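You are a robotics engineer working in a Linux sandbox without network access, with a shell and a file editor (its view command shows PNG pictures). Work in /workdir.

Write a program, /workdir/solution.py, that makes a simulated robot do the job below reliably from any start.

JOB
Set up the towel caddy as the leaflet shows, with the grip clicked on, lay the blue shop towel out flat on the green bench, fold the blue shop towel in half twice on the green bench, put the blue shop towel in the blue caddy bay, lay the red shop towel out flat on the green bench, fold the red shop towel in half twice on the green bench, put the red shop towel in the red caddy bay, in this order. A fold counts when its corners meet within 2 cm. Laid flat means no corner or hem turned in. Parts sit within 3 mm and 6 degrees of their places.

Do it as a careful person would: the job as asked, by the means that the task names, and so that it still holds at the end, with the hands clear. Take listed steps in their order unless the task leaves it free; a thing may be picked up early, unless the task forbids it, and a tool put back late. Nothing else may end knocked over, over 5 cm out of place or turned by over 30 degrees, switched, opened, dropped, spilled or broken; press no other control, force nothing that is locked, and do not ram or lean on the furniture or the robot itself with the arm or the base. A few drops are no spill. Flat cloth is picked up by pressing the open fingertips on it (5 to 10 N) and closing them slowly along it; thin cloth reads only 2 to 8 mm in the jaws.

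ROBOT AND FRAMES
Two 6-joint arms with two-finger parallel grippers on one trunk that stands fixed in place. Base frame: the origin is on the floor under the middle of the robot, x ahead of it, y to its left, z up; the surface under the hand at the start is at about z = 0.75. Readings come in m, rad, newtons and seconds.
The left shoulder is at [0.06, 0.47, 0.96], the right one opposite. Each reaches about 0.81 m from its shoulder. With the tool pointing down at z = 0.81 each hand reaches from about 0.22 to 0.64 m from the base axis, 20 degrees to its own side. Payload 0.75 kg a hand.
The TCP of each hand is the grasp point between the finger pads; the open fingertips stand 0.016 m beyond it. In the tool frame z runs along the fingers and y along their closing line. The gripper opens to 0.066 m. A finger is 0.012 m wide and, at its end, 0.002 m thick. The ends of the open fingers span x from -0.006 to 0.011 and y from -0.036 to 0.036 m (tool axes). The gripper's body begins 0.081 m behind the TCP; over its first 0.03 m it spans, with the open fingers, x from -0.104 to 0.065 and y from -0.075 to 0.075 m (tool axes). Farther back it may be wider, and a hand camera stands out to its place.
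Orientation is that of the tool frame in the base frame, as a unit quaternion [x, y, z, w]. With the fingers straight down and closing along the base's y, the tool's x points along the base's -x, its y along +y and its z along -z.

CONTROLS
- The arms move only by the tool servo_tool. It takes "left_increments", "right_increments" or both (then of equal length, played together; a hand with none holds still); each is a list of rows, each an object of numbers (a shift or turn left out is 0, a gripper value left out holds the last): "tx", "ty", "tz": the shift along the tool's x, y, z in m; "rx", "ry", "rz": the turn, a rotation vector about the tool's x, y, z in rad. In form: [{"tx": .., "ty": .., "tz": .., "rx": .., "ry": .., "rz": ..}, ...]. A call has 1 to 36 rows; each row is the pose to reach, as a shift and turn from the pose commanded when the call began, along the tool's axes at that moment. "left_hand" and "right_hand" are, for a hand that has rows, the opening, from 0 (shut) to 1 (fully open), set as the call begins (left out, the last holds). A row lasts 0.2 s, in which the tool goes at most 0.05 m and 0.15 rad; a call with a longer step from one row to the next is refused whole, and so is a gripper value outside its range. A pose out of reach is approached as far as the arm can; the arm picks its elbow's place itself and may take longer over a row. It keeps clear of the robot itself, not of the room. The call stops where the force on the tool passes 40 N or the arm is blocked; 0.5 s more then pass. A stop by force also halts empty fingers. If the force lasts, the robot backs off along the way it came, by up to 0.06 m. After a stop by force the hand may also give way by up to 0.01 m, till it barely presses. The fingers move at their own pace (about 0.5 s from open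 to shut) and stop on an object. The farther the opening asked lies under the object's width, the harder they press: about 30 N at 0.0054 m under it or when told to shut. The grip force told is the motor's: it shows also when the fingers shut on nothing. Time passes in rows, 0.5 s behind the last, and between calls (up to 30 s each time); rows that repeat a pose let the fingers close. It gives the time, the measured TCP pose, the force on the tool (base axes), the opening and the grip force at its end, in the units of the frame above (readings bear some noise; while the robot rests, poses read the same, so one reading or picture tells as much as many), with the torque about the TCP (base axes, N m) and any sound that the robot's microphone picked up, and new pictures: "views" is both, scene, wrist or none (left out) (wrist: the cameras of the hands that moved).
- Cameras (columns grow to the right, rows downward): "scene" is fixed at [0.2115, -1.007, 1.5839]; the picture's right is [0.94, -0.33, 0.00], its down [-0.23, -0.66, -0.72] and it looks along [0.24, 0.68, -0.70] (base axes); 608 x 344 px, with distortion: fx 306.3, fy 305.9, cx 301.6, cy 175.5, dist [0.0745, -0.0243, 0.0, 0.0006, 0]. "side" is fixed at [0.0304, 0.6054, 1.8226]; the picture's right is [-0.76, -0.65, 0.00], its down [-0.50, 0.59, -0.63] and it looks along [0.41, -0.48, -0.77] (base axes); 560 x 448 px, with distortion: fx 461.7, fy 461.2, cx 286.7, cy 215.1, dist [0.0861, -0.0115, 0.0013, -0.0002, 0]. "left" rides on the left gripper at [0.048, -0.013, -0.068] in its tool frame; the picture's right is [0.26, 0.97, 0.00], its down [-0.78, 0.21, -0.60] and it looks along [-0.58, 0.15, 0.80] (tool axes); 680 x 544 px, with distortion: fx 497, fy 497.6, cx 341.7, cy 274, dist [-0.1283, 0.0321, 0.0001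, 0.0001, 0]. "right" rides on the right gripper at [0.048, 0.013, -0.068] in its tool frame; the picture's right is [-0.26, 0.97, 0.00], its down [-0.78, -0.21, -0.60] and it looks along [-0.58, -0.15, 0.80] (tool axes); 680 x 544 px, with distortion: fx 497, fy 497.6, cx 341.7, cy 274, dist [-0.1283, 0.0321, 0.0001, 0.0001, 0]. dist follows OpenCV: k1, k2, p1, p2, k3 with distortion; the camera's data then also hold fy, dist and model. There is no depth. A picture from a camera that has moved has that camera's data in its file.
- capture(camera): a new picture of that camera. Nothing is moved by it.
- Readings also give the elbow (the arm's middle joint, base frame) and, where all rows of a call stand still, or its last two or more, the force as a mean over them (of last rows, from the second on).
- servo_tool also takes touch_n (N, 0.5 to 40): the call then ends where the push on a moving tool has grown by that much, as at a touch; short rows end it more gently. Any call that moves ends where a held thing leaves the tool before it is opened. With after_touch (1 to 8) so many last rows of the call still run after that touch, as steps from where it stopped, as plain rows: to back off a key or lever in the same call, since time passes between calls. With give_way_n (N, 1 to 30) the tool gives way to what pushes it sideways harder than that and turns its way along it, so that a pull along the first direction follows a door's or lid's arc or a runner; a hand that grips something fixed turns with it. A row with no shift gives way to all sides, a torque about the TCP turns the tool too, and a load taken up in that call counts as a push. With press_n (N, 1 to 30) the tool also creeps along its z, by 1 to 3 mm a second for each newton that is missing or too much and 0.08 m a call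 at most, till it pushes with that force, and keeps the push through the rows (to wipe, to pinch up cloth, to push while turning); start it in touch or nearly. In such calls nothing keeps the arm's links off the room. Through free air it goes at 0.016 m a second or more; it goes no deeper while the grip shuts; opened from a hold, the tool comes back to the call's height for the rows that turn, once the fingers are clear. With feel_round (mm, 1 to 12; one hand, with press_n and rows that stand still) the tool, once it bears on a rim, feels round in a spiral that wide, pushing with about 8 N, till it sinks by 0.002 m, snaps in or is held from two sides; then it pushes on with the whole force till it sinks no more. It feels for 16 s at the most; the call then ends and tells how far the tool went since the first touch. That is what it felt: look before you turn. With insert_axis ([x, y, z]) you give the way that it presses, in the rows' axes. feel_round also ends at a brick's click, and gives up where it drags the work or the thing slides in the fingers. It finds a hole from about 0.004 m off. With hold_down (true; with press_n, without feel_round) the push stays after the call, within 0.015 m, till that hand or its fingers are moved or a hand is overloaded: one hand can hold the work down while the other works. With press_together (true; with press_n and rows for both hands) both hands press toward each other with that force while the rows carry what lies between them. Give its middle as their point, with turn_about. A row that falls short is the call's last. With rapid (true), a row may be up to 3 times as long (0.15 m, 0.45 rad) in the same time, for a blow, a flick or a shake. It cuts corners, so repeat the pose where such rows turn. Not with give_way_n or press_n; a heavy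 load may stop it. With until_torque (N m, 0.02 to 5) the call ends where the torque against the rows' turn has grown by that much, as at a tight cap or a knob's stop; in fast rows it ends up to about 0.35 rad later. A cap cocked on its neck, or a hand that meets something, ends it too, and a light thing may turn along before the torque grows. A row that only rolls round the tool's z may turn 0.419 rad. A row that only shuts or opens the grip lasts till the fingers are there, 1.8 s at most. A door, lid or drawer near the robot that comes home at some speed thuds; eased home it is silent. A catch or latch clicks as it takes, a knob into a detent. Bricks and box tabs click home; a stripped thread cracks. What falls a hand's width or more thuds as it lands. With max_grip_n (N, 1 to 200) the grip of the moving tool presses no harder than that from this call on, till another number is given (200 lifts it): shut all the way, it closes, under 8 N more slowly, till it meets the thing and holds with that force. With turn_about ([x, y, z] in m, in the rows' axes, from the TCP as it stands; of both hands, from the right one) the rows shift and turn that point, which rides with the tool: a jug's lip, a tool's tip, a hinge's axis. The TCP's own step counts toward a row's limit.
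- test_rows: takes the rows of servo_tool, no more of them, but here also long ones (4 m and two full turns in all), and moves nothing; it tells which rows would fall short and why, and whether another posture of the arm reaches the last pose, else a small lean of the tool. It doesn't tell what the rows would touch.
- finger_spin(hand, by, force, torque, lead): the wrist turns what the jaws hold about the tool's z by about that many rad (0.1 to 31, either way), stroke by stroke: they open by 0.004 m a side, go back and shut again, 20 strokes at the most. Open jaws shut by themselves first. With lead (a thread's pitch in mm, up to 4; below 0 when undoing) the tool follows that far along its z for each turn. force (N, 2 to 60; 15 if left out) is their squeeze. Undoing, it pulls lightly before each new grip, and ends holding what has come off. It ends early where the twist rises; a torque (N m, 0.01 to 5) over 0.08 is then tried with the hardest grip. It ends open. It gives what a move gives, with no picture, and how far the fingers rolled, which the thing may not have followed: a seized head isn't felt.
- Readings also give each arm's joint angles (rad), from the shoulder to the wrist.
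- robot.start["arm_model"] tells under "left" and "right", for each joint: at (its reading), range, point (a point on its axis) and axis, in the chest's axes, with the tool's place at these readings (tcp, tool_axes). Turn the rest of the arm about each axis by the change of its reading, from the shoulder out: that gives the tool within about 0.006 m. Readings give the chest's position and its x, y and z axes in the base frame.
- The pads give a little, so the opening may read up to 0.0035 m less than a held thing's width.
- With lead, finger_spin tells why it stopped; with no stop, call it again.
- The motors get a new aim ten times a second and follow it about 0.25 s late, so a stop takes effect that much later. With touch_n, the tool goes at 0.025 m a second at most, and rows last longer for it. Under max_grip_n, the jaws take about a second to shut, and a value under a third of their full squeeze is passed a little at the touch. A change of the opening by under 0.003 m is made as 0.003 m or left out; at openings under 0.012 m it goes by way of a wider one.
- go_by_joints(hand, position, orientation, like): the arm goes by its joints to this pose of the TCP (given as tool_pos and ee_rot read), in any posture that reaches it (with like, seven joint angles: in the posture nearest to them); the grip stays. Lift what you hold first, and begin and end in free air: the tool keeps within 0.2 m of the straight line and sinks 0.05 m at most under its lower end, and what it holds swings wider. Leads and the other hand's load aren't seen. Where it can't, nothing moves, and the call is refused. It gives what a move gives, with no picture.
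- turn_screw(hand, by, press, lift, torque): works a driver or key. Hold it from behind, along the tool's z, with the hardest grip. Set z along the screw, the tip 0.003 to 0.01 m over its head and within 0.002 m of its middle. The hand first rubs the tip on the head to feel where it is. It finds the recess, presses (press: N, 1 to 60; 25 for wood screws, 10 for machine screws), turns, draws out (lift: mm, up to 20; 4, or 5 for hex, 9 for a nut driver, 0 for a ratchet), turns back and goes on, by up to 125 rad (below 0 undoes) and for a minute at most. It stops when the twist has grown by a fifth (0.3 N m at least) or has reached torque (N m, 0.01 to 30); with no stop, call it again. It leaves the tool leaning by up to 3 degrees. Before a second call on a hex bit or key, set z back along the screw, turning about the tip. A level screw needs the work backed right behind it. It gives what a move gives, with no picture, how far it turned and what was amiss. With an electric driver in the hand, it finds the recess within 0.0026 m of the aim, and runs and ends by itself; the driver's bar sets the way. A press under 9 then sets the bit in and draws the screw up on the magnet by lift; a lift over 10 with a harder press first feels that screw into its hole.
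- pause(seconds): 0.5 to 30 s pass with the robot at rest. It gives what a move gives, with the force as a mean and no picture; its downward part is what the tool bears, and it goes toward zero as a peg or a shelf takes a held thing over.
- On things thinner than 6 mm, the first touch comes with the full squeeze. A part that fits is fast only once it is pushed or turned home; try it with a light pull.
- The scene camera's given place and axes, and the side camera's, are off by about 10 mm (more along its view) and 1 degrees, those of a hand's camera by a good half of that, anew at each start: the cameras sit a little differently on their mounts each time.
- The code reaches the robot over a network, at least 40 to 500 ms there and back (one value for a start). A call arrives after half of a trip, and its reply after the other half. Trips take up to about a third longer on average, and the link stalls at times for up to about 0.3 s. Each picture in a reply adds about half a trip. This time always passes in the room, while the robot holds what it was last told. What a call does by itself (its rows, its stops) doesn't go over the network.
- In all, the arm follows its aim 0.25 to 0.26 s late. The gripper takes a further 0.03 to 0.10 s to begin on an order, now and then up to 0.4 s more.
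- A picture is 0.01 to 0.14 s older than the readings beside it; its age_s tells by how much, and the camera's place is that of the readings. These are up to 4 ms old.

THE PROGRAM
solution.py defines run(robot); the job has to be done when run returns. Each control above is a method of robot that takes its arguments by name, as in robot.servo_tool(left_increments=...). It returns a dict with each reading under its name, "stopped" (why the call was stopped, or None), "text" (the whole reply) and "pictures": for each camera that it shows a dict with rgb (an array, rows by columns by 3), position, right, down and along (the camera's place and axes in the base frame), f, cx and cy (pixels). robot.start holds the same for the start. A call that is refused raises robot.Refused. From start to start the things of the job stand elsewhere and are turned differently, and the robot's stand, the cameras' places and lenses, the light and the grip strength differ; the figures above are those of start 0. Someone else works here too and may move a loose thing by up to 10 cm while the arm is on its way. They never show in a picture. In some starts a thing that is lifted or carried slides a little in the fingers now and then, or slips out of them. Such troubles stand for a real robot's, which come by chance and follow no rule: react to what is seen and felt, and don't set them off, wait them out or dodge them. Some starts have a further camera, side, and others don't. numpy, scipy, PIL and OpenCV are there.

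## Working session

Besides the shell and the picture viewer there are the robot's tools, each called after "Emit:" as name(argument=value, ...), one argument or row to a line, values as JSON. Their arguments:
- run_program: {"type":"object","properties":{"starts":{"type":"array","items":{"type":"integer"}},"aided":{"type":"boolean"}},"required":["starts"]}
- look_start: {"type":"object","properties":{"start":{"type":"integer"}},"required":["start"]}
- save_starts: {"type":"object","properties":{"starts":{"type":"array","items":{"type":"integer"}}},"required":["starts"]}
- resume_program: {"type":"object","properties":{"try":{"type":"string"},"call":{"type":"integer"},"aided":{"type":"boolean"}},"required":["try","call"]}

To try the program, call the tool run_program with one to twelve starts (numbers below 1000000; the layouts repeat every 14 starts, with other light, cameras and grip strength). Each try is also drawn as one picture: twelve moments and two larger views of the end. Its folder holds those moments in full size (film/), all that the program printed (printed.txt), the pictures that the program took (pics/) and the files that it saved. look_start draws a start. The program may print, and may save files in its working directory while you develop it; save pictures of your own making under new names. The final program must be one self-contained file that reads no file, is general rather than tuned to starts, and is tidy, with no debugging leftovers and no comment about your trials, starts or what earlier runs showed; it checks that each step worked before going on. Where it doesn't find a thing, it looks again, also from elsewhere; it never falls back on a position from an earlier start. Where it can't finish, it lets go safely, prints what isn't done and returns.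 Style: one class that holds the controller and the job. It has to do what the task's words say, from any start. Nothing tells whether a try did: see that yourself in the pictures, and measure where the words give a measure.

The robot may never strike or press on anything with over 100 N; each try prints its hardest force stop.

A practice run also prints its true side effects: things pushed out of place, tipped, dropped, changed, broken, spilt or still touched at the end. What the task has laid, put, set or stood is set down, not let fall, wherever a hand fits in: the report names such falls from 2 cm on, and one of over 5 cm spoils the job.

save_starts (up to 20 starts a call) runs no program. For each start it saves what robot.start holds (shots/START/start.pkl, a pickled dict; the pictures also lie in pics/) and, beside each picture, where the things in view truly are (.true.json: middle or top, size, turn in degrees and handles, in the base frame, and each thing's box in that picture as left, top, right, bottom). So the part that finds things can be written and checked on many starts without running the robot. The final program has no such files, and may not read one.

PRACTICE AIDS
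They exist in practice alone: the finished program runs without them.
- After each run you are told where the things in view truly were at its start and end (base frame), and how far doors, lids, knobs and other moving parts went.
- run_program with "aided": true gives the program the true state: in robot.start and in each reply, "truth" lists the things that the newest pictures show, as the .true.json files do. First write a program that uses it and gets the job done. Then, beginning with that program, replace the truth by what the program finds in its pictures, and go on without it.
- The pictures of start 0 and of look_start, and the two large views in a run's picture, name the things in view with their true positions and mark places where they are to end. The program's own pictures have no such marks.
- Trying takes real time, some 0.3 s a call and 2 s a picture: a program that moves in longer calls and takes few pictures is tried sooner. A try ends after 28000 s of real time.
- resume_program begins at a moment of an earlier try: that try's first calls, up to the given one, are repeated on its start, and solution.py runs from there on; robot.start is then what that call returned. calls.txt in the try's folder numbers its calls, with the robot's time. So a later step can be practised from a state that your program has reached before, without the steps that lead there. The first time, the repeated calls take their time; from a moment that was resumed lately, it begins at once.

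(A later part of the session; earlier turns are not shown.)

```bash
cd /workdir; cat src/p0_head.py src/p1_init.py src/p2_motion.py
```

```text
"""Sets up the towel caddy, then flattens, folds and stows the two shop towels.

World coordinates are the robot's base frame. The caddy's frame has its origin on the bench
under the caddy's middle, u along the caddy toward the RED bay, v to the left and z up.
A pose is a pair (position, rotation matrix).
"""
import itertools
from types import SimpleNamespace

import cv2
import numpy as np
from scipy import ndimage
from scipy.optimize import least_squares
from scipy.spatial.transform import Rotation

HANDS = ("left", "right")
UP = np.array([0.0, 0.0, 1.0])
BENCH_Z = 0.75
TIP = 0.016                      # fingertips beyond the TCP
JAW = 0.066                      # full opening

# Arm: the six live joints among the seven readings, and how stiffly their motors hold (N m/rad).
JOINTS = [0, 1, 3, 4, 5, 6]
STIFFNESS = np.array([80.0, 135.0, 200.0, 30.0, 60.0, 12.0])
ROW_TIME, ROW_SHIFT, ROW_TURN, MAX_ROWS = 0.2, 0.049, 0.147, 36

# Where the hands wait, and their views of the caddy for calibration: the TCP's offset from the
# caddy's middle (m), then yaw, pitch and roll (degrees).
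PARKED = {"left": (0.27, 0.40, 1.05), "right": (0.27, -0.45, 1.08)}
CADDY_VIEWS = {
    "right": [(0.04, -0.08, 0.21, 85, 12, 10), (0.01, -0.08, 0.22, 70, -5, 35), (-0.09, 0.12, 0.25, 70, -40, -35),
              (-0.18, 0.04, 0.19, 5, 35, 10), (-0.09, 0.23, 0.20, -30, 30, -35), (-0.01, 0.14, 0.19, -55, 0, -35),
              (0.06, -0.03, 0.34, -110, -40, -25), (-0.14, -0.01, 0.24, -105, -35, 40)],
    "left": [(0.03, 0.48, 0.22, -120, 40, 35), (-0.10, 0.46, 0.38, -125, 10, 50), (-0.15, 0.33, 0.29, -120, -25, 40),
             (-0.01, 0.39, 0.19, -60, 40, -50), (-0.13, 0.27, 0.27, 0, -35, -50), (-0.13, 0.38, 0.24, 0, -10, -50)]}

# How far the joints' zeros, the camera's place and turn and the shoulder's place and tilt may be off.
CALIBRATION_SPREAD = [0.015] * 3 + [0.06, 0.04, 0.04] + [0.01] * 3 + [0.015] * 3 + [0.005, 0.005, 0.002] + [0.006] * 2

# The caddy, in its own frame.
CADDY_U, CADDY_V, RIM, FLOOR = 0.206, 0.101, 0.045, 0.006
LABELS = {"red": 0.094, "blue": -0.100}


class JobError(Exception):
    """A step could not be finished."""


def turn(vector):
    """Rotation matrix of a rotation vector."""
    return cv2.Rodrigues(np.asarray(vector, float))[0]


def turn_of(matrix):
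    """Rotation vector of a rotation matrix."""
    return Rotation.from_matrix(matrix).as_rotvec()


def unit(vector):
    vector = np.asarray(vector, float)
    return vector / (np.linalg.norm(vector, axis=-1, keepdims=True) + 1e-12)


def wrap(angle):
    return (angle + np.pi) % (2 * np.pi) - np.pi


def heading(angle):
    return np.array([np.cos(angle), np.sin(angle), 0.0])


def bearing(vector):
    return float(np.arctan2(vector[1], vector[0]))


def at(point, height):
    """The point above the bench at this height."""
    return np.array([point[0], point[1], BENCH_Z + height])


def hand_down(yaw, pitch=0.0, roll=0.0):
    """Fingers down, the camera looking toward yaw; pitch leans them ahead, roll to the left."""
    return turn([0, 0, yaw]) @ turn([0, -pitch, 0]) @ turn([roll, 0, 0]) @ np.diag([-1.0, 1.0, -1.0])


def compose(a, b):
    return a[0] + a[1] @ b[0], a[1] @ b[1]


def invert(a):
    return -a[1].T @ a[0], a[1].T


def blend(a, b, share):
    return a[0] + share * (b[0] - a[0]), turn(share * turn_of(b[1] @ a[1].T)) @ a[1]


def nudge(pose, step):
    """The pose shifted and turned in place by a six-vector in the outer frame."""
    return pose[0] + step[:3], turn(step[3:]) @ pose[1]


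def gap(a, b):
    """The six-vector that nudges pose a into pose b."""
    return np.r_[b[0] - a[0], turn_of(b[1] @ a[1].T)]


def project(view, camera, points):
    """Pixels of points, for the view's lens at this camera pose."""
    local = (np.reshape(points, (-1, 3)) - camera[0]) @ camera[1]
    x, y = local[:, :2].T / np.maximum(local[:, 2], 1e-3)
    r2 = np.minimum(x * x + y * y, 2.0)
    k1, k2, p1, p2 = view.dist[:4]
    radial = 1 + k1 * r2 + k2 * r2 * r2
    bent = np.c_[x * radial + 2 * p1 * x * y + p2 * (r2 + 2 * x * x),
                 y * radial + p1 * (r2 + 2 * y * y) + 2 * p2 * x * y]
    return bent * view.lens.diagonal()[:2] + view.lens[:2, 2]


def rays(view, pixels):
    """World directions of pixels."""
    flat = cv2.undistortPoints(np.reshape(pixels, (-1, 1, 2)).astype(float), view.lens, view.dist)[:, 0]
    return np.c_[flat, np.ones(len(flat))] @ view.camera[1].T


def on_level(view, pixels, height):
    """Where pixels lie if they are at this height over the bench."""
    way = rays(view, pixels)
    return view.camera[0] + way * ((BENCH_Z + height - view.camera[0][2]) / way[:, 2:])


def sample(image, pixels):
    """The image's values at pixels (a two-dimensional array of them), zero outside."""
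    pixels = pixels.astype(np.float32)
    return cv2.remap(image, pixels[..., 0], pixels[..., 1], cv2.INTER_LINEAR, borderValue=0)


def grid(low, high, step, height=0.0):
    """Points over the bench: rows run along x, columns along y."""
    x, y = np.meshgrid(np.arange(low[0], high[0], step), np.arange(low[1], high[1], step), indexing="ij")
    return np.dstack([x, y, np.full_like(x, BENCH_Z + height)])


def pixels_of(view, points):
    """The pixels of a grid of world points; those behind the camera lie far outside."""
    pixels = project(view, view.camera, points).reshape(*points.shape[:-1], 2)
    local = (points - view.camera[0]) @ view.camera[1]
    pixels[np.linalg.norm(local[..., :2], axis=-1) > 1.3 * local[..., 2]] = -100
    return pixels


def chroma(rgb, blur=0.8):
    """Log red/green, log blue/green and brightness."""
    image = cv2.GaussianBlur(rgb.astype(np.float32), (0, 0), blur) + 2
    return np.log(image[..., 0] / image[..., 1]), np.log(image[..., 2] / image[..., 1]), image.max(2)


def edge(start, end, outward, inside, outside, spacing=0.004):
    """A straight edge of a model, between two kinds of colour."""
    start, end = np.array(start, float), np.array(end, float)
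    length = np.linalg.norm(end - start)
    along = np.linspace(0.0015, length - 0.0015, max(3, int(length / spacing)))
    return SimpleNamespace(points=start + along[:, None] * unit(end - start), tangent=unit(end - start),
                           outward=np.array(outward, float), inside=inside, outside=outside)


class TowelJob:
    """The controller of both arms and the job they do."""

    def __init__(self, robot):
        self.robot = robot
        self.state = robot.start
        self.arms = {hand: self.make_arm(hand) for hand in HANDS}
        for hand, arm in self.arms.items():
            picture = robot.start["pictures"][hand]
            arm.command = arm.goal = self.read_pose(hand)
            arm.mount = arm.read_mount = compose(invert(arm.goal), self.read_camera(picture))
            arm.gains = self.white_balance(picture["rgb"])
        self.caddy = None

    # ------------------------------------------------------------------ kinematics

    def make_arm(self, hand):
        start = self.robot.start
        model = start["arm_model"][hand]
        chest, axes = np.array(start["chest position"]), np.array(start["chest axes"]).T
        limits = np.array(model["range"])[JOINTS]
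        tool = Rotation.from_matrix(axes @ np.array(model["tool_axes"]).T).as_matrix()
        return SimpleNamespace(
            home=np.array(model["at"])[JOINTS], low=limits[:, 0], high=limits[:, 1],
            points=chest + np.array(model["point"])[JOINTS] @ axes.T,
            axes=unit(np.array(model["axis"])[JOINTS] @ axes.T),
            tool=(chest + axes @ np.array(model["tcp"]), tool),
            offset=np.zeros(6), base=(np.zeros(3), np.eye(3)), way=np.zeros(6), opening=1.0, lost=True)

    def forward(self, hand, q):
        """The tool's pose and Jacobian at these joint angles."""
        arm = self.arms[hand]
        (shift, rotation), axes, points = arm.base, [], []
        for axis, point, angle in zip(arm.axes, arm.points, q - arm.home):
            axes.append(rotation @ axis)
            points.append(rotation @ point + shift)
            rotation = rotation @ turn(axis * angle)
            shift = points[-1] - rotation @ point
        pose = compose((shift, rotation), arm.tool)
        axes = np.array(axes)
        return pose, np.vstack([np.cross(axes, pose[0] - np.array(points)).T, axes.T])

    def inverse(self, hand, pose, seed):
        """Joint angles near the seed for this pose, and how far they miss it."""
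        q = np.array(seed, float)
        for _ in range(40):
            now, jacobian = self.forward(hand, q)
            miss = gap(now, pose)
            if np.abs(miss).max() < 1e-5:
                break
            step = np.linalg.solve(jacobian.T @ jacobian + 1e-5 * np.eye(6), jacobian.T @ miss)
            q += step * min(1.0, 0.4 / np.abs(step).max())
        return q, np.abs(miss).max()

    def posture(self, hand, pose, margin=0.06):
        """Elbow-up joint angles for this pose, or None where it is not comfortably in reach."""
        arm = self.arms[hand]
        side = np.sign(arm.axes[0][2])
        wrist = pose[0] - 0.2 * pose[1][:, 2] - arm.points[1]
        if np.linalg.norm(wrist) > 0.6 - margin / 8:
            return None
        azimuth = bearing(wrist)
        roll = wrap(azimuth - bearing(turn([0, 0, -np.pi / 2]) @ pose[1][:, 1]))
        q, miss = self.inverse(hand, pose, [side * azimuth, 0.3, 1.6, 0.0, 1.3, side * roll])
        inside = (q > arm.low + margin).all() and (q < arm.high - margin).all()
        return q if miss < 1e-4 and inside and q[4] > 0.25 else None

    def read_pose(self, hand):
        rotation = Rotation.from_quat(self.state[hand + "_ee_rot"]).as_matrix()
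        return compose(self.arms[hand].base, (np.array(self.state[hand + "_tool_pos"]), rotation))

    def joints(self, hand):
        """The true joint angles: the motors' readings plus their calibrated offsets."""
        seed = np.array(self.state[hand + "_joint angles"])[JOINTS]
        return self.inverse(hand, self.read_pose(hand), seed)[0] + self.arms[hand].offset

    def pose(self, hand):
        return self.forward(hand, self.joints(hand))[0]

    def width(self, hand):
        return self.state[hand + "_gripper_width"]

    # ---------------------------------------------------------------------- motion

    @staticmethod
    def lag(q, way):
        """How far each joint rests from its command after moving that way (sag and friction)."""
        upper, fore, tool = np.sin([q[1] + 0.197, q[1] + q[2], q[1] + q[2] + q[4]])
        rising = [-2.8, -13.8 + 8.9 * upper + 13.5 * fore + 4.9 * tool, -1.0, -2.3, -4.6, -2.9]
        falling = [2.8, 9.5 + 26.4 * upper + 19.2 * fore + 5.1 * tool, 14.5, 2.3, 3.0, 2.9]
        return (np.array(rising) * (1 + way) + np.array(falling) * (1 - way)) / 2000

    def commands(self, hand, path, forces):
        """Poses to command so that the soft arm follows the path and pushes with the forces."""
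        arm = self.arms[hand]
        q = anchor = self.joints(hand)
        way, poses = arm.way.copy(), []
        for pose, force in zip(path, forces):
            q, miss = self.inverse(hand, pose, q)
            if miss > 1e-3 or (q < arm.low).any() or (q > arm.high).any():
                raise JobError(f"the {hand} hand cannot reach {np.round(pose[0], 2)}")
            moved = np.abs(q - anchor) > 0.0008
            way[moved], anchor = np.sign(q - anchor)[moved], np.where(moved, q, anchor)
            bend = self.forward(hand, q)[1][:3].T @ force / STIFFNESS
            poses.append(self.forward(hand, q - arm.offset - self.lag(q, way) + bend)[0])
        return poses, way

    def servo(self, commands, grip=None, **options):
        """Plays commanded poses, as many for each hand. Returns why it stopped early, if it did."""
        queue = [{hand: self.arms[hand].command for hand in commands}]
        for poses in zip(*commands.values()):
            last, row = queue[-1], dict(zip(commands, poses))
            steps = [gap(last[hand], row[hand]) for hand in commands]
            parts = int(max(max(np.linalg.norm(s[:3]) / ROW_SHIFT, np.linalg.norm(s[3:]) / ROW_TURN)
                            for s in steps) / (2.9 if options.get("rapid") else 1)) + 1
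            queue += [{hand: blend(last[hand], row[hand], k / parts) for hand in commands}
                      for k in range(1, parts + 1)]
        for first in range(1, len(queue), MAX_ROWS):
            rows, call = queue[first:first + MAX_ROWS], dict(options)
            for hand in commands:
                arm = self.arms[hand]
                shifts = [compose(invert(arm.command), row[hand]) for row in rows]
                call[hand + "_increments"] = [
                    dict(zip(("tx", "ty", "tz", "rx", "ry", "rz"), map(float, (*p, *turn_of(r)))))
                    for p, r in shifts]
                if grip and hand in grip:
                    call[hand + "_hand"] = arm.opening = float(np.clip(grip[hand], 0, 1))
            self.state = self.robot.servo_tool(**call)
            for hand in commands:
                self.arms[hand].command = rows[-1][hand]
            stopped = self.state["stopped"] or ("out of reach" if "out of reach" in self.state["text"] else None)
            if stopped:
                for hand in commands:
                    self.arms[hand].lost = True
                return stopped
        return None

    def jump(self, hand, pose, q=None):
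        """Goes by the joints through free air; this also makes the commanded pose known again."""
        arm = self.arms[hand]
        q = self.posture(hand, pose, 0.02) if q is None else q
        if q is None:
            raise JobError(f"the {hand} hand cannot reach {np.round(pose[0], 2)}")
        way = q - self.joints(hand)
        way = np.sign(way) * (np.abs(way) > 0.003)
        motors = q - arm.offset - self.lag(q, way)
        command = self.forward(hand, motors)[0]
        position, rotation = compose(invert(arm.base), command)
        self.state = self.robot.go_by_joints(
            hand=hand, position=position.tolist(), orientation=Rotation.from_matrix(rotation).as_quat().tolist(),
            like=np.insert(motors, 2, 0.0).tolist())
        arm.command, arm.goal, arm.way, arm.lost = command, pose, way, False

    def try_jump(self, hand, pose):
        """Jumps to the pose if there is a way, and tells whether there was."""
        try:
            self.jump(hand, pose)
        except (JobError, self.robot.Refused):
            return False
        return True

    def follow(self, paths, grip=None, forces=None, **options):
        """Follows one pose a row with each hand. Returns why it stopped early, if it did."""
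        commands = {}
        for hand, path in paths.items():
            arm = self.arms[hand]
            if arm.lost:
                self.jump(hand, self.pose(hand), self.joints(hand))
            push = (forces or {}).get(hand, np.zeros(3))
            commands[hand], arm.way = self.commands(hand, path, np.broadcast_to(push, (len(path), 3)))
            arm.goal = path[-1]
        return self.servo(commands, grip, **options)

    def move(self, routes, speed=0.2, rest=0, **options):
        """Eases each hand through its waypoints (poses, or points at the same orientation)."""
        legs = {}
        for hand, route in routes.items():
            legs[hand] = [self.pose(hand)]
            facing = self.arms[hand].goal[1]
            for stop in route if isinstance(route, list) else [route]:
                facing = stop[1] if isinstance(stop, tuple) else facing
                legs[hand].append(stop if isinstance(stop, tuple) else (np.array(stop, float), facing))
        times = np.max([[max(np.linalg.norm(step[:3]) / speed, np.linalg.norm(step[3:]) / 0.62, 0.01)
                         for step in map(gap, leg[:-1], leg[1:])] for leg in legs.values()], axis=0)
        marks = np.r_[0, np.cumsum(times)]
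        count = int(np.ceil(marks[-1] / ROW_TIME)) + 1
        pace = np.minimum(1, np.minimum(np.arange(count) + 0.6, np.arange(count, 0, -1) - 0.4))
        places = np.interp(np.cumsum(pace) / pace.sum() * marks[-1], marks, np.arange(len(marks)))
        paths = {hand: [blend(leg[k], leg[k + 1], place - k)
                        for place in places for k in [min(int(place), len(leg) - 2)]] + [leg[-1]] * rest
                 for hand, leg in legs.items()}
        return self.follow(paths, **options)

    def hold(self, hands, rows=1, **options):
        """Keeps the commanded poses for some rows, as while the fingers move."""
        return self.servo({hand: [self.arms[hand].command] * rows for hand in hands}, **options)
```

```bash
cd /workdir; cat src/p3_vision.py src/p4_calib.py
```

```text
    # ---------------------------------------------------------------------- vision

    @staticmethod
    def read_camera(picture):
        axes = np.array([picture["right"], picture["down"], picture["along"]]).T
        return np.array(picture["position"]), Rotation.from_matrix(axes).as_matrix()

    @staticmethod
    def white_balance(rgb):
        """Channel gains that give the bench its standard colour and brightness."""
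        a, b, light = chroma(rgb, 2)
        bench = (light > 55) & (a > -0.34) & (a < 0.12) & (b > -0.45) & (b < -0.06) & (a + b < -0.22)
        if bench.sum() < 3000:
            return np.ones(3, np.float32)
        gains = np.exp([-0.13 - np.median(a[bench]), 0, -0.25 - np.median(b[bench])])
        return (gains * 120 / np.median(rgb[..., 1][bench])).astype(np.float32)

    def make_view(self, hand, picture):
        """A hand camera's picture with its calibrated pose and a mask for each kind of colour."""
        arm = self.arms[hand]
        tool = compose(arm.base, compose(self.read_camera(picture), invert(arm.read_mount)))
        motors = self.inverse(hand, tool, self.joints(hand) - arm.offset)[0]
        tool = self.forward(hand, motors + arm.offset)[0]
        rgb = picture["rgb"] * arm.gains
        a, b, light = chroma(rgb)
        lit = light > 30
        dark = (light < 62) & (np.abs(a - 0.02) < 0.22) & (np.abs(b + 0.1) < 0.24)
        masks = dict(red=(a > 0.55) & (a + b > 0.2) & lit, blue=(b > 0.12) & (a < -0.22) & (b > -0.35 * a) & lit,
                     wood=(a > 0.1) & (b < -0.33) & (a + b < 0) & lit, dark=dark, light=light > 70,
                     green=(a < 0) & (a + b < -0.18) & (b < 0.1) & (light > 18))
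        lens = np.array([[picture["f"], 0, picture["cx"]], [0, picture.get("fy", picture["f"]), picture["cy"]],
                         [0, 0, 1]])
        dist = np.array(picture.get("dist", [0.0] * 5))
        masks["seen"] = ~self.finger_shadow(lens, dist, arm.mount, self.width(hand), rgb.shape[:2])
        return SimpleNamespace(hand=hand, motors=motors, tool=tool, camera=compose(tool, arm.mount),
                               width=self.width(hand), lens=lens, dist=dist,
                               rgb=cv2.GaussianBlur(rgb, (0, 0), 0.6), a=a, b=b, light=light,
                               masks={kind: mask.astype(np.float32) for kind, mask in masks.items()})

    @staticmethod
    def finger_shadow(lens, dist, mount, width, shape):
        """The pixels that the hand's own fingers hide."""
        mask = np.zeros(shape, np.uint8)
        for side in (-1, 1):
            outline = [(x, side * (width / 2 + y), z) for z, xs, ys in (
                (0.017, (-0.002, 0.0095), (-0.001, 0.003)), (-0.03, (-0.019, 0.019), (-0.001, 0.024)),
                (-0.055, (-0.028, 0.022), (-0.001, 0.034))) for x in xs for y in ys]
            edges = np.concatenate([np.linspace(a, b, 6) for a, b in itertools.combinations(outline, 2)])
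            pixels = project(SimpleNamespace(lens=lens, dist=dist), mount, edges)
            cv2.fillConvexPoly(mask, cv2.convexHull(np.clip(pixels, -3000, 3000).astype(np.int32)), 1)
        return mask > 0

    def look(self, hand):
        return self.make_view(hand, self.robot.capture(camera=hand)["pictures"][hand])

    def vantage(self, hand, target, distance, spin=None):
        """A reachable pose whose camera looks at the target from as steeply above as it can.

        spin, if given, is the bearing that the picture's lower edge should have.
        """
        arm, options = self.arms[hand], []
        toward = bearing(target - arm.points[1])
        for lean in np.radians(np.arange(0, 50, 6)):
            for swing, yaw in itertools.product((0, -0.7, 0.7, np.pi)[:4 if lean else 1], np.arange(-3, 3.1, 0.25)):
                tilt = turn(-lean * heading(toward + swing + np.pi / 2))
                rotation = tilt @ turn([0, 0, toward + yaw + np.pi / 2]) @ np.diag([1.0, -1.0, -1.0])
                pose = compose((target - distance * rotation[:, 2], rotation), invert(arm.mount))
                cost = lean + (0.08 * abs(yaw) if spin is None else 0.5 * abs(wrap(toward + yaw - spin)))
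                options.append((cost, pose))
        for _, pose in sorted(options, key=lambda option: option[0]):
            q = self.posture(hand, pose, 0.15)
            if q is not None and abs(q[5]) < 2.6 and abs(q[3]) < 1.3 and self.clear_of_room(pose):
                return pose
        return None

    @staticmethod
    def clear_of_room(pose):
        """Whether the gripper's body and camera keep off the bench, the leaflet and the side table."""
        body = pose[0] + np.array(list(itertools.product((-0.105, 0.07), (-0.075, 0.075), (-0.081, -0.14)))) @ pose[1].T
        x, y, z = np.vstack([body, pose[0] + TIP * pose[1][:, 2]]).T
        return not ((z[:8] < BENCH_Z + 0.012).any() or (x > 0.8).any() or (y < -0.63).any()
                    or ((x > 0.64 + 0.45 * (z - BENCH_Z)) & (y < -0.15) & (z < 1.04)).any())

    @staticmethod
    def trace(view, camera, line, reach):
        """Seeks a model edge across its projection. Returns its points, their pixels and normals."""
        pixels = project(view, camera, line.points)
        tangent = unit(project(view, camera, line.points + 1e-3 * line.tangent) - pixels)
        normal = tangent[:, ::-1] * [-1, 1]
        normal *= np.sign(((project(view, camera, line.points + 1e-3 * line.outward) - pixels)
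                           * normal).sum(1))[:, None]
        steps = np.arange(-reach - 5, reach + 5.1, 0.5)
        across = pixels[:, None] + normal[:, None] * steps[:, None]
        count, rows = len(steps) - 20, np.arange(len(pixels))
        inside, outside = (sample(view.masks[kind], across) for kind in (line.inside, line.outside))
        fits = np.minimum(np.mean([inside[:, k:k + count] for k in range(1, 7)], 0),
                          np.mean([outside[:, k:k + count] for k in range(14, 20)], 0)) > 0.75
        colour = sample(view.rgb, across)
        contrast = np.linalg.norm(colour[:, 12:12 + count] - colour[:, 8:8 + count], axis=2)
        best = np.argmax(fits * contrast * (1 - 0.5 * np.abs(steps[10:-10]) / reach), 1)
        found = fits[rows, best] & ((line.points - camera[0]) @ camera[1][:, 2] > 0.03)
        window = colour[rows[:, None], best[:, None] + np.arange(4, 17)]
        window = window - window[:, :2].mean(1, keepdims=True)
        change = window[:, -2:].mean(1, keepdims=True)
        share = np.clip((window * change).sum(2) / ((change * change).sum(2) + 1e-6), 0, 1)
        shift = steps[best + 10] + (6.5 - share.sum(1)) / 2
        return line.points[found], (pixels + normal * shift[:, None])[found], normal[found]

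    def fit_model(self, view, thing, model, reaches, spread):
        """Fits a thing's world pose to the edges in a view.

        model gives the edges seen from a point in the thing's frame; spread says how far each of the
        six freedoms (in the thing's frame) may differ from the guess.
        """
        prior = np.diag(1 / np.square(spread))
        step, camera = np.zeros(6), compose(invert(thing), view.camera)

        def seen_from(step):
            return compose(invert((step[:3], turn(step[3:]))), camera)

        for reach in reaches:
            traced = [self.trace(view, seen_from(step), line, reach) for line in model(seen_from(step)[0])]
            points, pixels, normals = map(np.concatenate, zip(*traced))
            if len(points) < 10:
                return None

            def misses(step):
                return ((project(view, seen_from(step), points) - pixels) * normals).sum(1)

            for scale in np.maximum(reach / np.array([2, 4, 8, 8]), 0.6):
                miss = misses(step)
                slopes = np.array([misses(step + 1e-5 * axis) - miss for axis in np.eye(6)]).T / 1e-5
                weighted = slopes.T / (1 + (miss / scale) ** 2) / max(scale, 1) ** 2
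                step = step - np.linalg.solve(weighted @ slopes + prior, weighted @ miss + prior @ step)
        camera, good = seen_from(step), np.abs(misses(step)) < 1.2
        slopes = np.array([((project(view, nudge(camera, 1e-5 * axis), points) - project(view, camera, points))
                            * normals).sum(1)[good] for axis in np.eye(6)]) / 1e-5
        return SimpleNamespace(pose=compose(thing, (step[:3], turn(step[3:]))), camera=camera, view=view,
                               support=int(good.sum()), traced=len(points), information=slopes @ slopes.T)

    @staticmethod
    def caddy_edges(eye):
        """The floor labels and the caddy's outline against the bench."""
        lines = []
        for colour, middle in LABELS.items():
            for side in (-1, 1):
                u, v = middle + side * 0.025, side * 0.055
                lines.append(edge((u, -0.055, 0.0067), (u, 0.055, 0.0067), (side, 0, 0), colour, "wood"))
                lines.append(edge((middle - 0.025, v, 0.0067), (middle + 0.025, v, 0.0067), (0, side, 0),
                                  colour, "wood", 0.003))
        for side in (-1, 1):
            v, z = side * CADDY_V, RIM * (side * eye[1] < CADDY_V)
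            lines.append(edge((-CADDY_U, v, z), (CADDY_U, v, z), (0, side, 1 if z else -1), "wood", "green", 0.006))
            for end in (-1, 1):
                u, z = end * CADDY_U, RIM * (end * eye[0] < CADDY_U)
                lines.append(edge((u, side * 0.035, z), (u, v, z), (end, 0, 1 if z else -1), "wood", "green"))
        return lines

    @staticmethod
    def finger_edges(width):
        """The outline of the fingers' ends, in the tool frame."""
        lines = []
        for side in (-1, 1):
            front, back = (np.array([x, side * (width / 2 - 0.0002), 0.0154]) for x in (-0.0011, 0.0088))
            heel = back + [0, side * 0.0018, 0]
            lines += [edge(front, back + [0, side * 0.0002, 0.0003], (0, 0, 1), "dark", "light", 0.0008),
                      edge(front, front + [-0.0126, side * 0.0035, -0.035], (-1, 0, 0), "dark", "light", 0.002),
                      edge(heel, heel + [0.004, side * 0.0087, -0.02], (0.3, side * 0.3, 1), "dark", "light", 0.0015)]
        return lines

    # ----------------------------------------------------------------- calibration

    def park(self, hand):
        self.jump(hand, (np.array(PARKED[hand]), hand_down(0.0)))

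    @staticmethod
    def search_caddy(view):
        """The rough pose that best matches the caddy's colours, anywhere on the bench."""
        step, points = 0.006, grid((0.0, -0.9), (1.0, 0.7), 0.006, 0.02)
        pixels = pixels_of(view, points)
        maps = {kind: sample(view.masks[kind], pixels) for kind in ("wood", "green", "red", "blue")}
        maps["tray"] = maps["wood"] - maps["green"]
        x, y = np.mgrid[-44:45, -44:45] * step
        best = (-np.inf,)
        for yaw in np.arange(-3.1, 3.2, 0.07):
            u, v = x * np.cos(yaw) + y * np.sin(yaw), y * np.cos(yaw) - x * np.sin(yaw)
            beyond = np.maximum(np.abs(u) - CADDY_U, np.abs(v) - CADDY_V)
            kernels = {"tray": 2.0 * (beyond < 0) - (beyond < 0.03)}
            kernels.update({colour: 2.0 * (np.abs(u - middle) < 0.025) * (np.abs(v) < 0.055)
                            for colour, middle in LABELS.items()})
            score = sum(cv2.filter2D(maps[kind], -1, kernel) for kind, kernel in kernels.items())
            best = max(best, (float(score.max()), int(score.argmax()), yaw))
        return at(points.reshape(-1, 3)[best[1]], 0), turn([0, 0, best[2]])

    def sight_caddy(self, view, guess, doubt=0.025):
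        """The best fit of the caddy's edges near a guessed pose, or None."""
        starts = [compose(guess, (doubt * np.array([u, v, 0]), np.eye(3)))
                  for u, v in ((0, 0), (1, 0), (-1, 0), (0, 1), (0, -1))[:5 if doubt else 1]]
        fits = [self.fit_model(view, start, self.caddy_edges, (30, 16, 8, 4, 3)[0 if doubt else 2:],
                               [0.03] * 3 + [0.1] * 3) for start in starts]
        return max((fit for fit in fits if fit and fit.support > 70), key=lambda fit: fit.support, default=None)

    def sight_fingers(self, view):
        """The camera's pose in the tool frame, from the fingers' outline. None if that is unclear."""
        fit = self.fit_model(view, view.tool, lambda eye: self.finger_edges(view.width), (80, 50, 30, 16, 8, 4, 3),
                             [0.01] * 3 + [0.02] * 3)
        return fit if fit and fit.support > max(50, 0.85 * fit.traced) else None

    def solve_calibration(self, sights, finger_sights):
        """Joint offsets, camera mounts, shoulder poses and the caddy's place that explain the fits.

        Returns each sight's misfit in standard deviations.
        """
        def whitener(fit, floor):
            covariance = 0.15 * np.linalg.inv(fit.information + np.eye(6)) + np.diag(np.repeat(floor, 3) ** 2)
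            return np.linalg.cholesky(np.linalg.inv(covariance)).T

        def misfits(x):
            for arm, own in zip(self.arms.values(), (x[:17], x[17:34])):
                tilt = turn([own[15], own[16], 0])
                arm.offset, arm.mount, arm.lost = own[:6], nudge(arm.read_mount, own[6:12]), True
                arm.base = (own[12:15] + arm.points[1] - tilt @ arm.points[1], tilt)
            self.caddy = (at(guess[0][:2] + x[34:36], 0), turn([0, 0, bearing(guess[1][:, 0]) + x[36]]))
            rows = []
            for fit, weight in zip(sights + finger_sights, weights):
                arm = self.arms[fit.view.hand]
                camera = arm.mount
                if len(rows) < len(sights):
                    tool = self.forward(fit.view.hand, fit.view.motors + arm.offset)[0]
                    camera = compose(invert(self.caddy), compose(tool, camera))
                rows.append(weight @ gap(fit.camera, camera))
            return np.r_[np.concatenate(rows), x / spread]

        guess = sights[0].pose
        weights = [whitener(fit, (0.0003, 0.001)) for fit in sights]
        weights += [whitener(fit, (0.0002, 0.002)) for fit in finger_sights]
        spread = np.r_[np.tile(CALIBRATION_SPREAD, 2), 0.05, 0.05, 0.2]
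        x = least_squares(misfits, np.zeros(37), x_scale=spread, max_nfev=6).x
        x = least_squares(misfits, x, x_scale=spread, loss="soft_l1", f_scale=3, max_nfev=8).x
        return np.sqrt((misfits(x)[:6 * len(sights)].reshape(-1, 6) ** 2).mean(1))

    def find_caddy(self):
        """Looks over the bench from high up till the caddy shows."""
        for x, y, yaw in ((0.30, -0.38, 0), (0.32, -0.25, -30), (0.36, -0.42, 40), (0.30, -0.15, 30)):
            self.jump("right", (np.array([x, y, 1.08]), hand_down(np.radians(yaw), np.radians(-25))))
            view = self.look("right")
            sight = self.sight_caddy(view, self.search_caddy(view))
            if sight and sight.support > 180:
                return sight
        raise JobError("the caddy is not to be seen")

    def update(self, view):
        """The view with its poses brought up to the present calibration."""
        arm = self.arms[view.hand]
        view.tool = self.forward(view.hand, view.motors + arm.offset)[0]
        view.camera = compose(view.tool, arm.mount)
        return view

    def calibrate(self):
        """Learns where hands and cameras truly are, from many views of the caddy."""
        self.park("left")
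        for _ in range(3):
            sights, fingers = [self.find_caddy()], []
            views, self.caddy = [sights[0].view], sights[0].pose
            for hand, rows in CADDY_VIEWS.items():
                for row in rows:
                    if self.try_jump(hand, (at(self.caddy[0], 0) + row[:3], hand_down(*np.radians(row[3:])))):
                        views.append(self.look(hand))
                        sights += filter(None, [self.sight_caddy(views[-1], self.caddy)])
                        fingers += filter(None, [self.sight_fingers(views[-1])])
                        misfit = self.solve_calibration(sights, fingers)
                        if misfit.max() > 5:
                            sights.pop(int(np.argmax(misfit)))
                            self.solve_calibration(sights, fingers)
                self.park(hand)
            sights = list(filter(None, [self.sight_caddy(self.update(view), self.caddy, 0) for view in views]))
            misfit = self.solve_calibration(sights, fingers)
            hands = [fit.view.hand for fit, miss in zip(sights, misfit) if miss < 3.5]
            self.log("calibration", len(views), [fit.support for fit in sights], len(fingers), misfit)
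            if all(hands.count(hand) > 3 and any(fit.view.hand == hand for fit in fingers) for hand in HANDS) \
                    and len(hands) > 0.75 * len(views):
                return
        raise JobError("the hands could not be calibrated")
```

```bash
cd /workdir; cat devrun.py dev.py solution.py sh.py so.py dry.py
```

```text
import sys,pickle,time,os; sys.path.insert(0,'/workdir')
from job import *
import job
np.set_printoptions(linewidth=200,suppress=True,precision=4)
r=np.radians
class Counting:
    """robot proxy that counts calls"""
    def __init__(s,robot,n=0): s._r=robot; s.n=n; s.start=robot.start; s.Refused=robot.Refused; s.truth=None; s.t=0
    def __getattr__(s,k):
        f=getattr(s._r,k)
        def g(*a,**kw):
            s.n+=1; o=f(*a,**kw)
            if o.get('truth'): s.truth=o['truth']
            s.t=o.get('time_s',s.t)
            return o
        return g
class Dev(TowelJob):
    def log(s,*a):
        with open('log.txt','a') as f: print(f'[{s.robot.n} {s.robot.t:.0f}s]',*a,file=f)
    def save(s,name):
        d={k:v for k,v in s.__dict__.items() if k not in ('robot','state')}
        pickle.dump((d,s.robot.n),open(name+'.pkl','wb')); s.log('saved',name,'call',s.robot.n)
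    @classmethod
    def load(c,robot,f):
        d,n=pickle.load(open(f,'rb')); s=c.__new__(c); s.__dict__.update(d); s.robot=Counting(robot,n); s.state=robot.start; return s
    def follow(s,paths,*a,**k):
        o=super().follow(paths,*a,**k)
        m={h:gap(p[-1],s.pose(h)) for h,p in paths.items()}
        if o or any(np.abs(x[:3]).max()>.005 for x in m.values()): s.log('MISS',o,{h:(x[:3]*1000).round().tolist() for h,x in m.items()},[l[:300] for l in s.state['text'].split('\n') if not l.startswith(('left_','right_','chest','time_s'))])
        return o
    def true(s,name):
        T=s.robot.truth; T=T['things'] if isinstance(T,dict) else T
        for t in T:
            if t['name']==name: return t
import traceback
def guarded(f):
    def run(robot):
        try: f(robot)
        except Exception:
            open('log.txt','a').write(traceback.format_exc()); print('FAILED see log')
    return run
def tw(s,c='blue',cam='side'):
    o=s.robot.capture(camera=cam); t=s.true(c+' shop towel')
    s.log(c,t and (t['own_corners'],t['lies_open'],t['top_z'])); return t
def tip_pose(point,R,h=0.0):
    return (at(point,h)-R@[0.0039,0,0.0155],R)
def pinch(s,grips,opening=0.5,force=7,**kw):
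    s.move({h:(p[0]+0.03*UP,p[1]) for h,p in grips.items()},grip={h:opening for h in grips})
    paths={h:[(p[0]+z*UP,p[1]) for z in (0.018,0.008,0.002,0,0,0,0)] for h,p in grips.items()}
    s.follow(paths,forces={h:np.outer([0,0,0,.4,.8,1,1],-force*UP) for h in grips})
    for h in grips: s.log(h,'pressed',gap(grips[h],s.pose(h))*1000,s.state[h+'_contact_force'])
    s.hold(list(grips),1,grip={h:0 for h in grips},**kw)
    for h in grips: s.log(h,'shut',gap(grips[h],s.pose(h))*1000,s.width(h),s.state[h+'_gripper_force'])
def ortho(views,centre,half=0.24,step=0.0008,h=0.001):
    G=grid(np.array(centre[:2])-half,np.array(centre[:2])+half,step,h); acc=0; w=0
    for v in views:
        px=pixels_of(v,G); m=(sample(v.masks['seen'],px)>0.99)*(1.0 if v is views[0] else 1e-3)+1e-7; acc=acc+sample(v.rgb,px)*m[...,None]; w=w+m
    return np.ascontiguousarray(np.clip(acc/w[...,None],0,255).astype(np.uint8)[::-1,::-1,::-1])
def snap(s,hand,centre,c='blue',d=0.42,half=0.24,two=False):
    centre=at(centre,0); V=[]
    for spin in (None,np.pi/2*(1 if hand=='right' else -1))[:1+two]:
        s.jump(hand,s.vantage(hand,centre,d,spin)); V.append(s.look(hand))
    step=half/300; im=ortho(V,centre,half,step); t=s.robot.truth and s.true(c+' shop towel')
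    if t:
        s.log(c,t['own_corners'],t['lies_open'],t['top_z'])
        for k,p in enumerate(t['own_corners']):
            u=(int((centre[1]+half-p[1])/step),int((centre[0]+half-p[0])/step)); cv2.circle(im,u,3,(0,255,255),1); cv2.putText(im,str(k),(u[0]+6,u[1]),0,0.4,(0,255,255))
    cv2.imwrite(f'o_{s.robot.n:03d}.png',im); return t
def corners(s,c='blue'):
    C=np.array(s.true(c+' shop towel')['own_corners']); C[:,2]=.75; return C
def two(x,z,half,yc=0.0,lean=0,pitch=10):
    """both hands holding a hem along y, closing along x; lean>0: fingers point to +x. x,z are of the fingertips"""
    out={}
    for h,sd in (('left',1),('right',-1)):
        R=turn([0,-r(lean),0])@hand_down(-sd*np.pi/2,r(pitch)); out[h]=tip_pose([x,yc+sd*half],R,z)
    return out
def seq(*L): return {h:[l[h] for l in L] for h in L[0]}
def hemgrips(A,B,inward,inset=0.016,w=0.03,out=0.004,pitch=10):
    """A left corner, B right corner"""
    G={}; e=unit(B-A); n=np.cross(UP,e); n*=np.sign(n@inward)
    for h,P,d in (('left',A,e),('right',B,-e)):
        G[h]=tip_pose(P+d*inset+n*(w/2-out),hand_down(bearing(d),r(pitch)))
    return G
def scoop(s,h,edge_pt,n,R0,w=0.036,out=0.008,tilt=0,force=4,steps=4,still=1.0,log=True):
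    """edge_pt on the hem, n inward. R0 vertical hand with tool y along +-n. tilt>0: fingers point inward."""
    R=turn(np.cross(n,UP)*r(tilt))@R0; y=R[:,1]*np.sign(R[:,1]@n)
    def at_width(wk):
        outer=at(edge_pt,0)+n*(-out+(w-wk)*(0.5+0.5*still)*np.cos(r(tilt)))
        return (outer+y*wk/2-R@[.0039,0,.0155]+UP*.002*np.sin(r(tilt)),R)
    P=at_width(w); s.jump(h,(P[0]+.08*UP,R)); s.move({h:(P[0]+0.03*UP,R)},grip={h:w/JAW})
    s.follow({h:[(P[0]+z*UP,R) for z in (0.018,0.008,0.002,0,0,0)]},forces={h:np.outer([0,0,0,.4,.8,1],-force*UP)})
    s.log('pressed',gap(P,s.pose(h))[:3]*1000)
    if log: s.look(h)
    for wk in np.linspace(w,0.006,steps+1)[1:]:
        P=at_width(wk); s.follow({h:[P]},forces={h:-force*UP},grip={h:wk/JAW if wk>.0061 else 0},max_grip_n=30)
        if log and wk<w*.6 and wk>.0061: s.look(h)
    s.log('shut',gap(P,s.pose(h))[:3]*1000,s.width(h),s.state[h+'_gripper_force'])
    if log: s.look(h)
    return P
def tip_of(P): return P[0]+P[1]@[.0039,0,.0155]
def arc(P,d,D,lean=0,end=.008,pitch=0):
    out=[]
    for f,hh in ((.1,.11),(.3,.29),(.5,.40),(.7,.31),(.87,.16),(.97,.05),(1,0)):
        R=turn(np.cross(UP,d)*r(lean)*max(0,2*f-1))@P[1]@turn([0,-r(pitch)*min(1,2*f),0])
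        out.append(tip_pose(tip_of(P)+d*D*f,R,hh*D+end*f))
    return out
import sys,pickle,time,json,glob,os; sys.path.insert(0,'/workdir')
from job import *
from mont import mont
np.set_printoptions(linewidth=200,suppress=True,precision=1)
r=np.radians
class Fake:
    def __init__(s,st): s.start=pickle.load(open(f'/workdir/shots/{st}/start.pkl','rb'))
def loadpic(f):
    p=json.load(open(f[:-4]+'.json')); p['rgb']=cv2.imread(f)[:,:,::-1].copy(); return p
def bgr(v,sc=1,gamma=1):
    im=np.clip(255*(np.maximum(v.rgb[:,:,::-1],0)/255)**gamma,0,255).astype(np.uint8)
    return cv2.resize(im,None,fx=sc,fy=sc,interpolation=cv2.INTER_CUBIC) if sc!=1 else np.ascontiguousarray(im)
def drawsegs(v,thing,segs,im,sc=1,col=(0,255,0)):
    cam=compose(invert(thing),v.camera)
    for a,b in segs:
        P=np.linspace(a,b,12)
        if ((P-cam[0])@cam[1][:,2]).min()<0.02: continue
        uv=(project(v,cam,P)+0.5)*sc-0.5
        cv2.polylines(im,[(uv*16).round().astype(np.int32)],False,col,1,cv2.LINE_AA,4)
    return im
def rect(u0,u1,v0,v1,z):
    P=[(u0,v0,z),(u1,v0,z),(u1,v1,z),(u0,v1,z)]; return [(np.array(P[i]),np.array(P[(i+1)%4])) for i in range(4)]
def box(u0,u1,v0,v1,z0,z1):
    return rect(u0,u1,v0,v1,z0)+rect(u0,u1,v0,v1,z1)+[(np.array([u,v,z0]),np.array([u,v,z1])) for u in (u0,u1) for v in (v0,v1)]
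rot=lambda im: cv2.rotate(im,cv2.ROTATE_180)
def true_caddy(st):
    t=[t for t in json.load(open(f'/workdir/shots/{st%14}/pics/000_right.true.json'))['things'] if t['name']=='towel caddy'][0]
    return (np.array([*t['centre'][:2],0.75]),turn([0,0,r(t['yaw']+90)]))
def view_of(s,f,width=0.066):
    h='left' if 'left' in f.split('/')[-1] else 'right'
    p=loadpic(f); tool=compose(s.read_camera(p),invert(s.arms[h].read_mount)); q=s.posture(h,tool,-0.3)
    s.state=dict(s.state); s.state[h+'_joint angles']=np.insert(q,2,0); s.state[h+'_tool_pos']=tool[0]; s.state[h+'_ee_rot']=Rotation.from_matrix(tool[1]).as_quat(); s.state[h+'_gripper_width']=width
    return s.make_view(h,p)
import sys; sys.path.insert(0,'/workdir')
from devrun import *
@guarded
def run(robot):
    s=Dev.load(robot,'/workdir/runs/015_start0/fold1.pkl'); tw(s); C=corners(s)
    X=np.array([1.,0,0]); Y=np.array([0,1.,0]); h='right'
    x=(C[:,0].mean()+.06); yr=C[1:3,1].min(); yl=C[[0,3],1].mean()
    P=scoop(s,h,np.array([x,yr,0]),Y,hand_down(0),steps=3,log=False)
    A=arc(P,Y,yl-.018-tip_of(P)[1],lean=-18,end=.014,pitch=15)
    s.move({h:A},speed=.12); s.log(s.width(h)); s.look(h); tw(s)
    s.hold([h],2,grip={h:.7}); s.look(h); s.move({h:s.pose(h)[0]+[0,-.01,.1]}); s.hold([h],1,grip={h:1})
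    snap(s,h,[.34,0.05],half=.15,d=.3); s.save('fold2'); C=corners(s)
    ys=C[:,1].mean()-.133
    P=scoop(s,h,np.array([C[:,0].mean()+.065,ys,0]),Y,hand_down(0),w=.044,steps=3)
    T=tip_of(P); s.move({h:[P[0]+[0,0.02,.04],P[0]+[0,.05,.12],P[0]+[0,.03,.17]]},speed=.12); s.log(s.width(h)); tw(s); s.look(h)
    s.jump('left',(np.array([.42,.25,.88]),hand_down(r(-100),r(35)))); s.look('left'); s.park('left')
    s.move({h:[P[0]+[0,-.0,.14],P[0]+[0,-.06,.10],P[0]+[0,-.13,.04],P[0]+[0,-.17,.012]]},speed=.12); tw(s)
    s.hold([h],2,grip={h:.7}); s.move({h:s.pose(h)[0]+[0,0,.1]}); s.hold([h],1,grip={h:1})
    snap(s,h,[.34,-.1],half=.15,d=.3)
import sys,glob,cv2,os
from mont import mont
# usage: sh.py run cols scale [pattern or slice]
d=glob.glob(f'/workdir/runs/{sys.argv[1]}*')[0]; fs=[f for f in sorted(glob.glob(d+'/pics/*.png'))]
fs=[f for f in fs if not os.path.basename(f).startswith('000_')]
if len(sys.argv)>4:
    a=sys.argv[4]
    fs=eval('fs['+a+']') if ':' in a else [fs[int(i)] for i in a.split(',')] if a[0] in '-0123456789' else [f for f in fs if a in os.path.basename(f)]
ims=[cv2.imread(f) for f in fs]; ims=[cv2.rotate(i,cv2.ROTATE_180) if ('left' in f or 'right' in f) else i for i,f in zip(ims,fs)]
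ims=[cv2.resize(i,(680,int(680*i.shape[0]/i.shape[1]))) for i in ims]; ims=[cv2.copyMakeBorder(i,0,max(0,544-i.shape[0]),0,0,0) for i in ims]
mont(ims,'/workdir/v/a.png',int(sys.argv[2]),float(sys.argv[3]),[os.path.basename(f)[:-4] for f in fs]); print(len(fs))
import sys,glob,os,cv2
from mont import mont
fs=sum([sorted(glob.glob(f'/workdir/runs/{k}*/o_*.png')) for k in sys.argv[1].split(',')],[])
if len(sys.argv)>4: fs=eval('fs['+sys.argv[4]+']')
mont(fs,'/workdir/v/a.png',int(sys.argv[2]),float(sys.argv[3]),[f.split('/')[-2][:3]+f.split('/')[-2][9:]+' '+os.path.basename(f)[2:-4] for f in fs]); print(len(fs))
"""kinematic dry run of solution.py: python3 dry.py [truth json corners]"""
import sys,os,pickle,json,runpy,shutil; sys.path.insert(0,'/workdir')
from job import *
class Refused(Exception): pass
class Dry:
    Refused=Refused
    def __init__(s):
        s.start=dict(pickle.load(open('/workdir/shots/0/start.pkl','rb'))); s.k=TowelJob(s); s.st=dict(s.start); s.t=0
        s.truth=json.load(open('/workdir/shots/0/pics/000_side.true.json'))['things']
        if len(sys.argv)>1:
            for t in s.truth:
                if 'shop towel' in t['name']: t['own_corners']=eval(sys.argv[1])
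        s.cmd={h:s.k.read_pose(h) for h in HANDS}; s.q={h:s.k.joints(h) for h in HANDS}
    def put(s,h,p,seed=None):
        q,m=s.k.inverse(h,p,s.q[h] if seed is None else seed); s.q[h]=q; s.cmd[h]=p
        s.st[h+'_tool_pos']=list(p[0]); s.st[h+'_ee_rot']=list(Rotation.from_matrix(p[1]).as_quat()); s.st[h+'_joint angles']=list(np.insert(q,2,0))
    def out(s): s.st.update(stopped=None,time_s=s.t,truth=s.truth,text=''); return dict(s.st)
    def go_by_joints(s,hand,position,orientation,like):
        s.put(hand,(np.array(position),Rotation.from_quat(orientation).as_matrix()),np.array(like)[JOINTS]); s.t+=2; return s.out()
    def servo_tool(s,**k):
        for h in HANDS:
            c=s.cmd[h]
            for r in k.get(h+'_increments',[]): s.put(h,compose(c,(np.array([r['tx'],r['ty'],r['tz']]),turn([r['rx'],r['ry'],r['rz']]))))
            if h+'_hand' in k: s.st[h+'_gripper_width']=max(.002,k[h+'_hand']*JAW)
        s.t+=0.8+0.2*max(len(k.get(h+'_increments',[])) for h in HANDS); return s.out()
    def pause(s,seconds): s.t+=seconds; return s.out()
    def capture(s,camera):
        p=dict(s.start['pictures'][camera])
        if camera in HANDS:
            c=compose(s.cmd[camera],s.k.arms[camera].read_mount); p.update(position=c[0],right=c[1][:,0],down=c[1][:,1],along=c[1][:,2])
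        return dict(pictures={camera:p},truth=s.truth,stopped=None)
shutil.rmtree('/tmp/dry',ignore_errors=True); os.makedirs('/tmp/dry'); os.chdir('/tmp/dry')
R=Dry(); runpy.run_path('/workdir/solution.py')['run'](R); print('dry done',R.t)
L=open('log.txt').read() if os.path.exists('log.txt') else ''
if 'Traceback' in L: print('\n'.join(l[:220] for l in L[L.index('Traceback'):].split('\n') if '~^' not in l and '^^' not in l))
```

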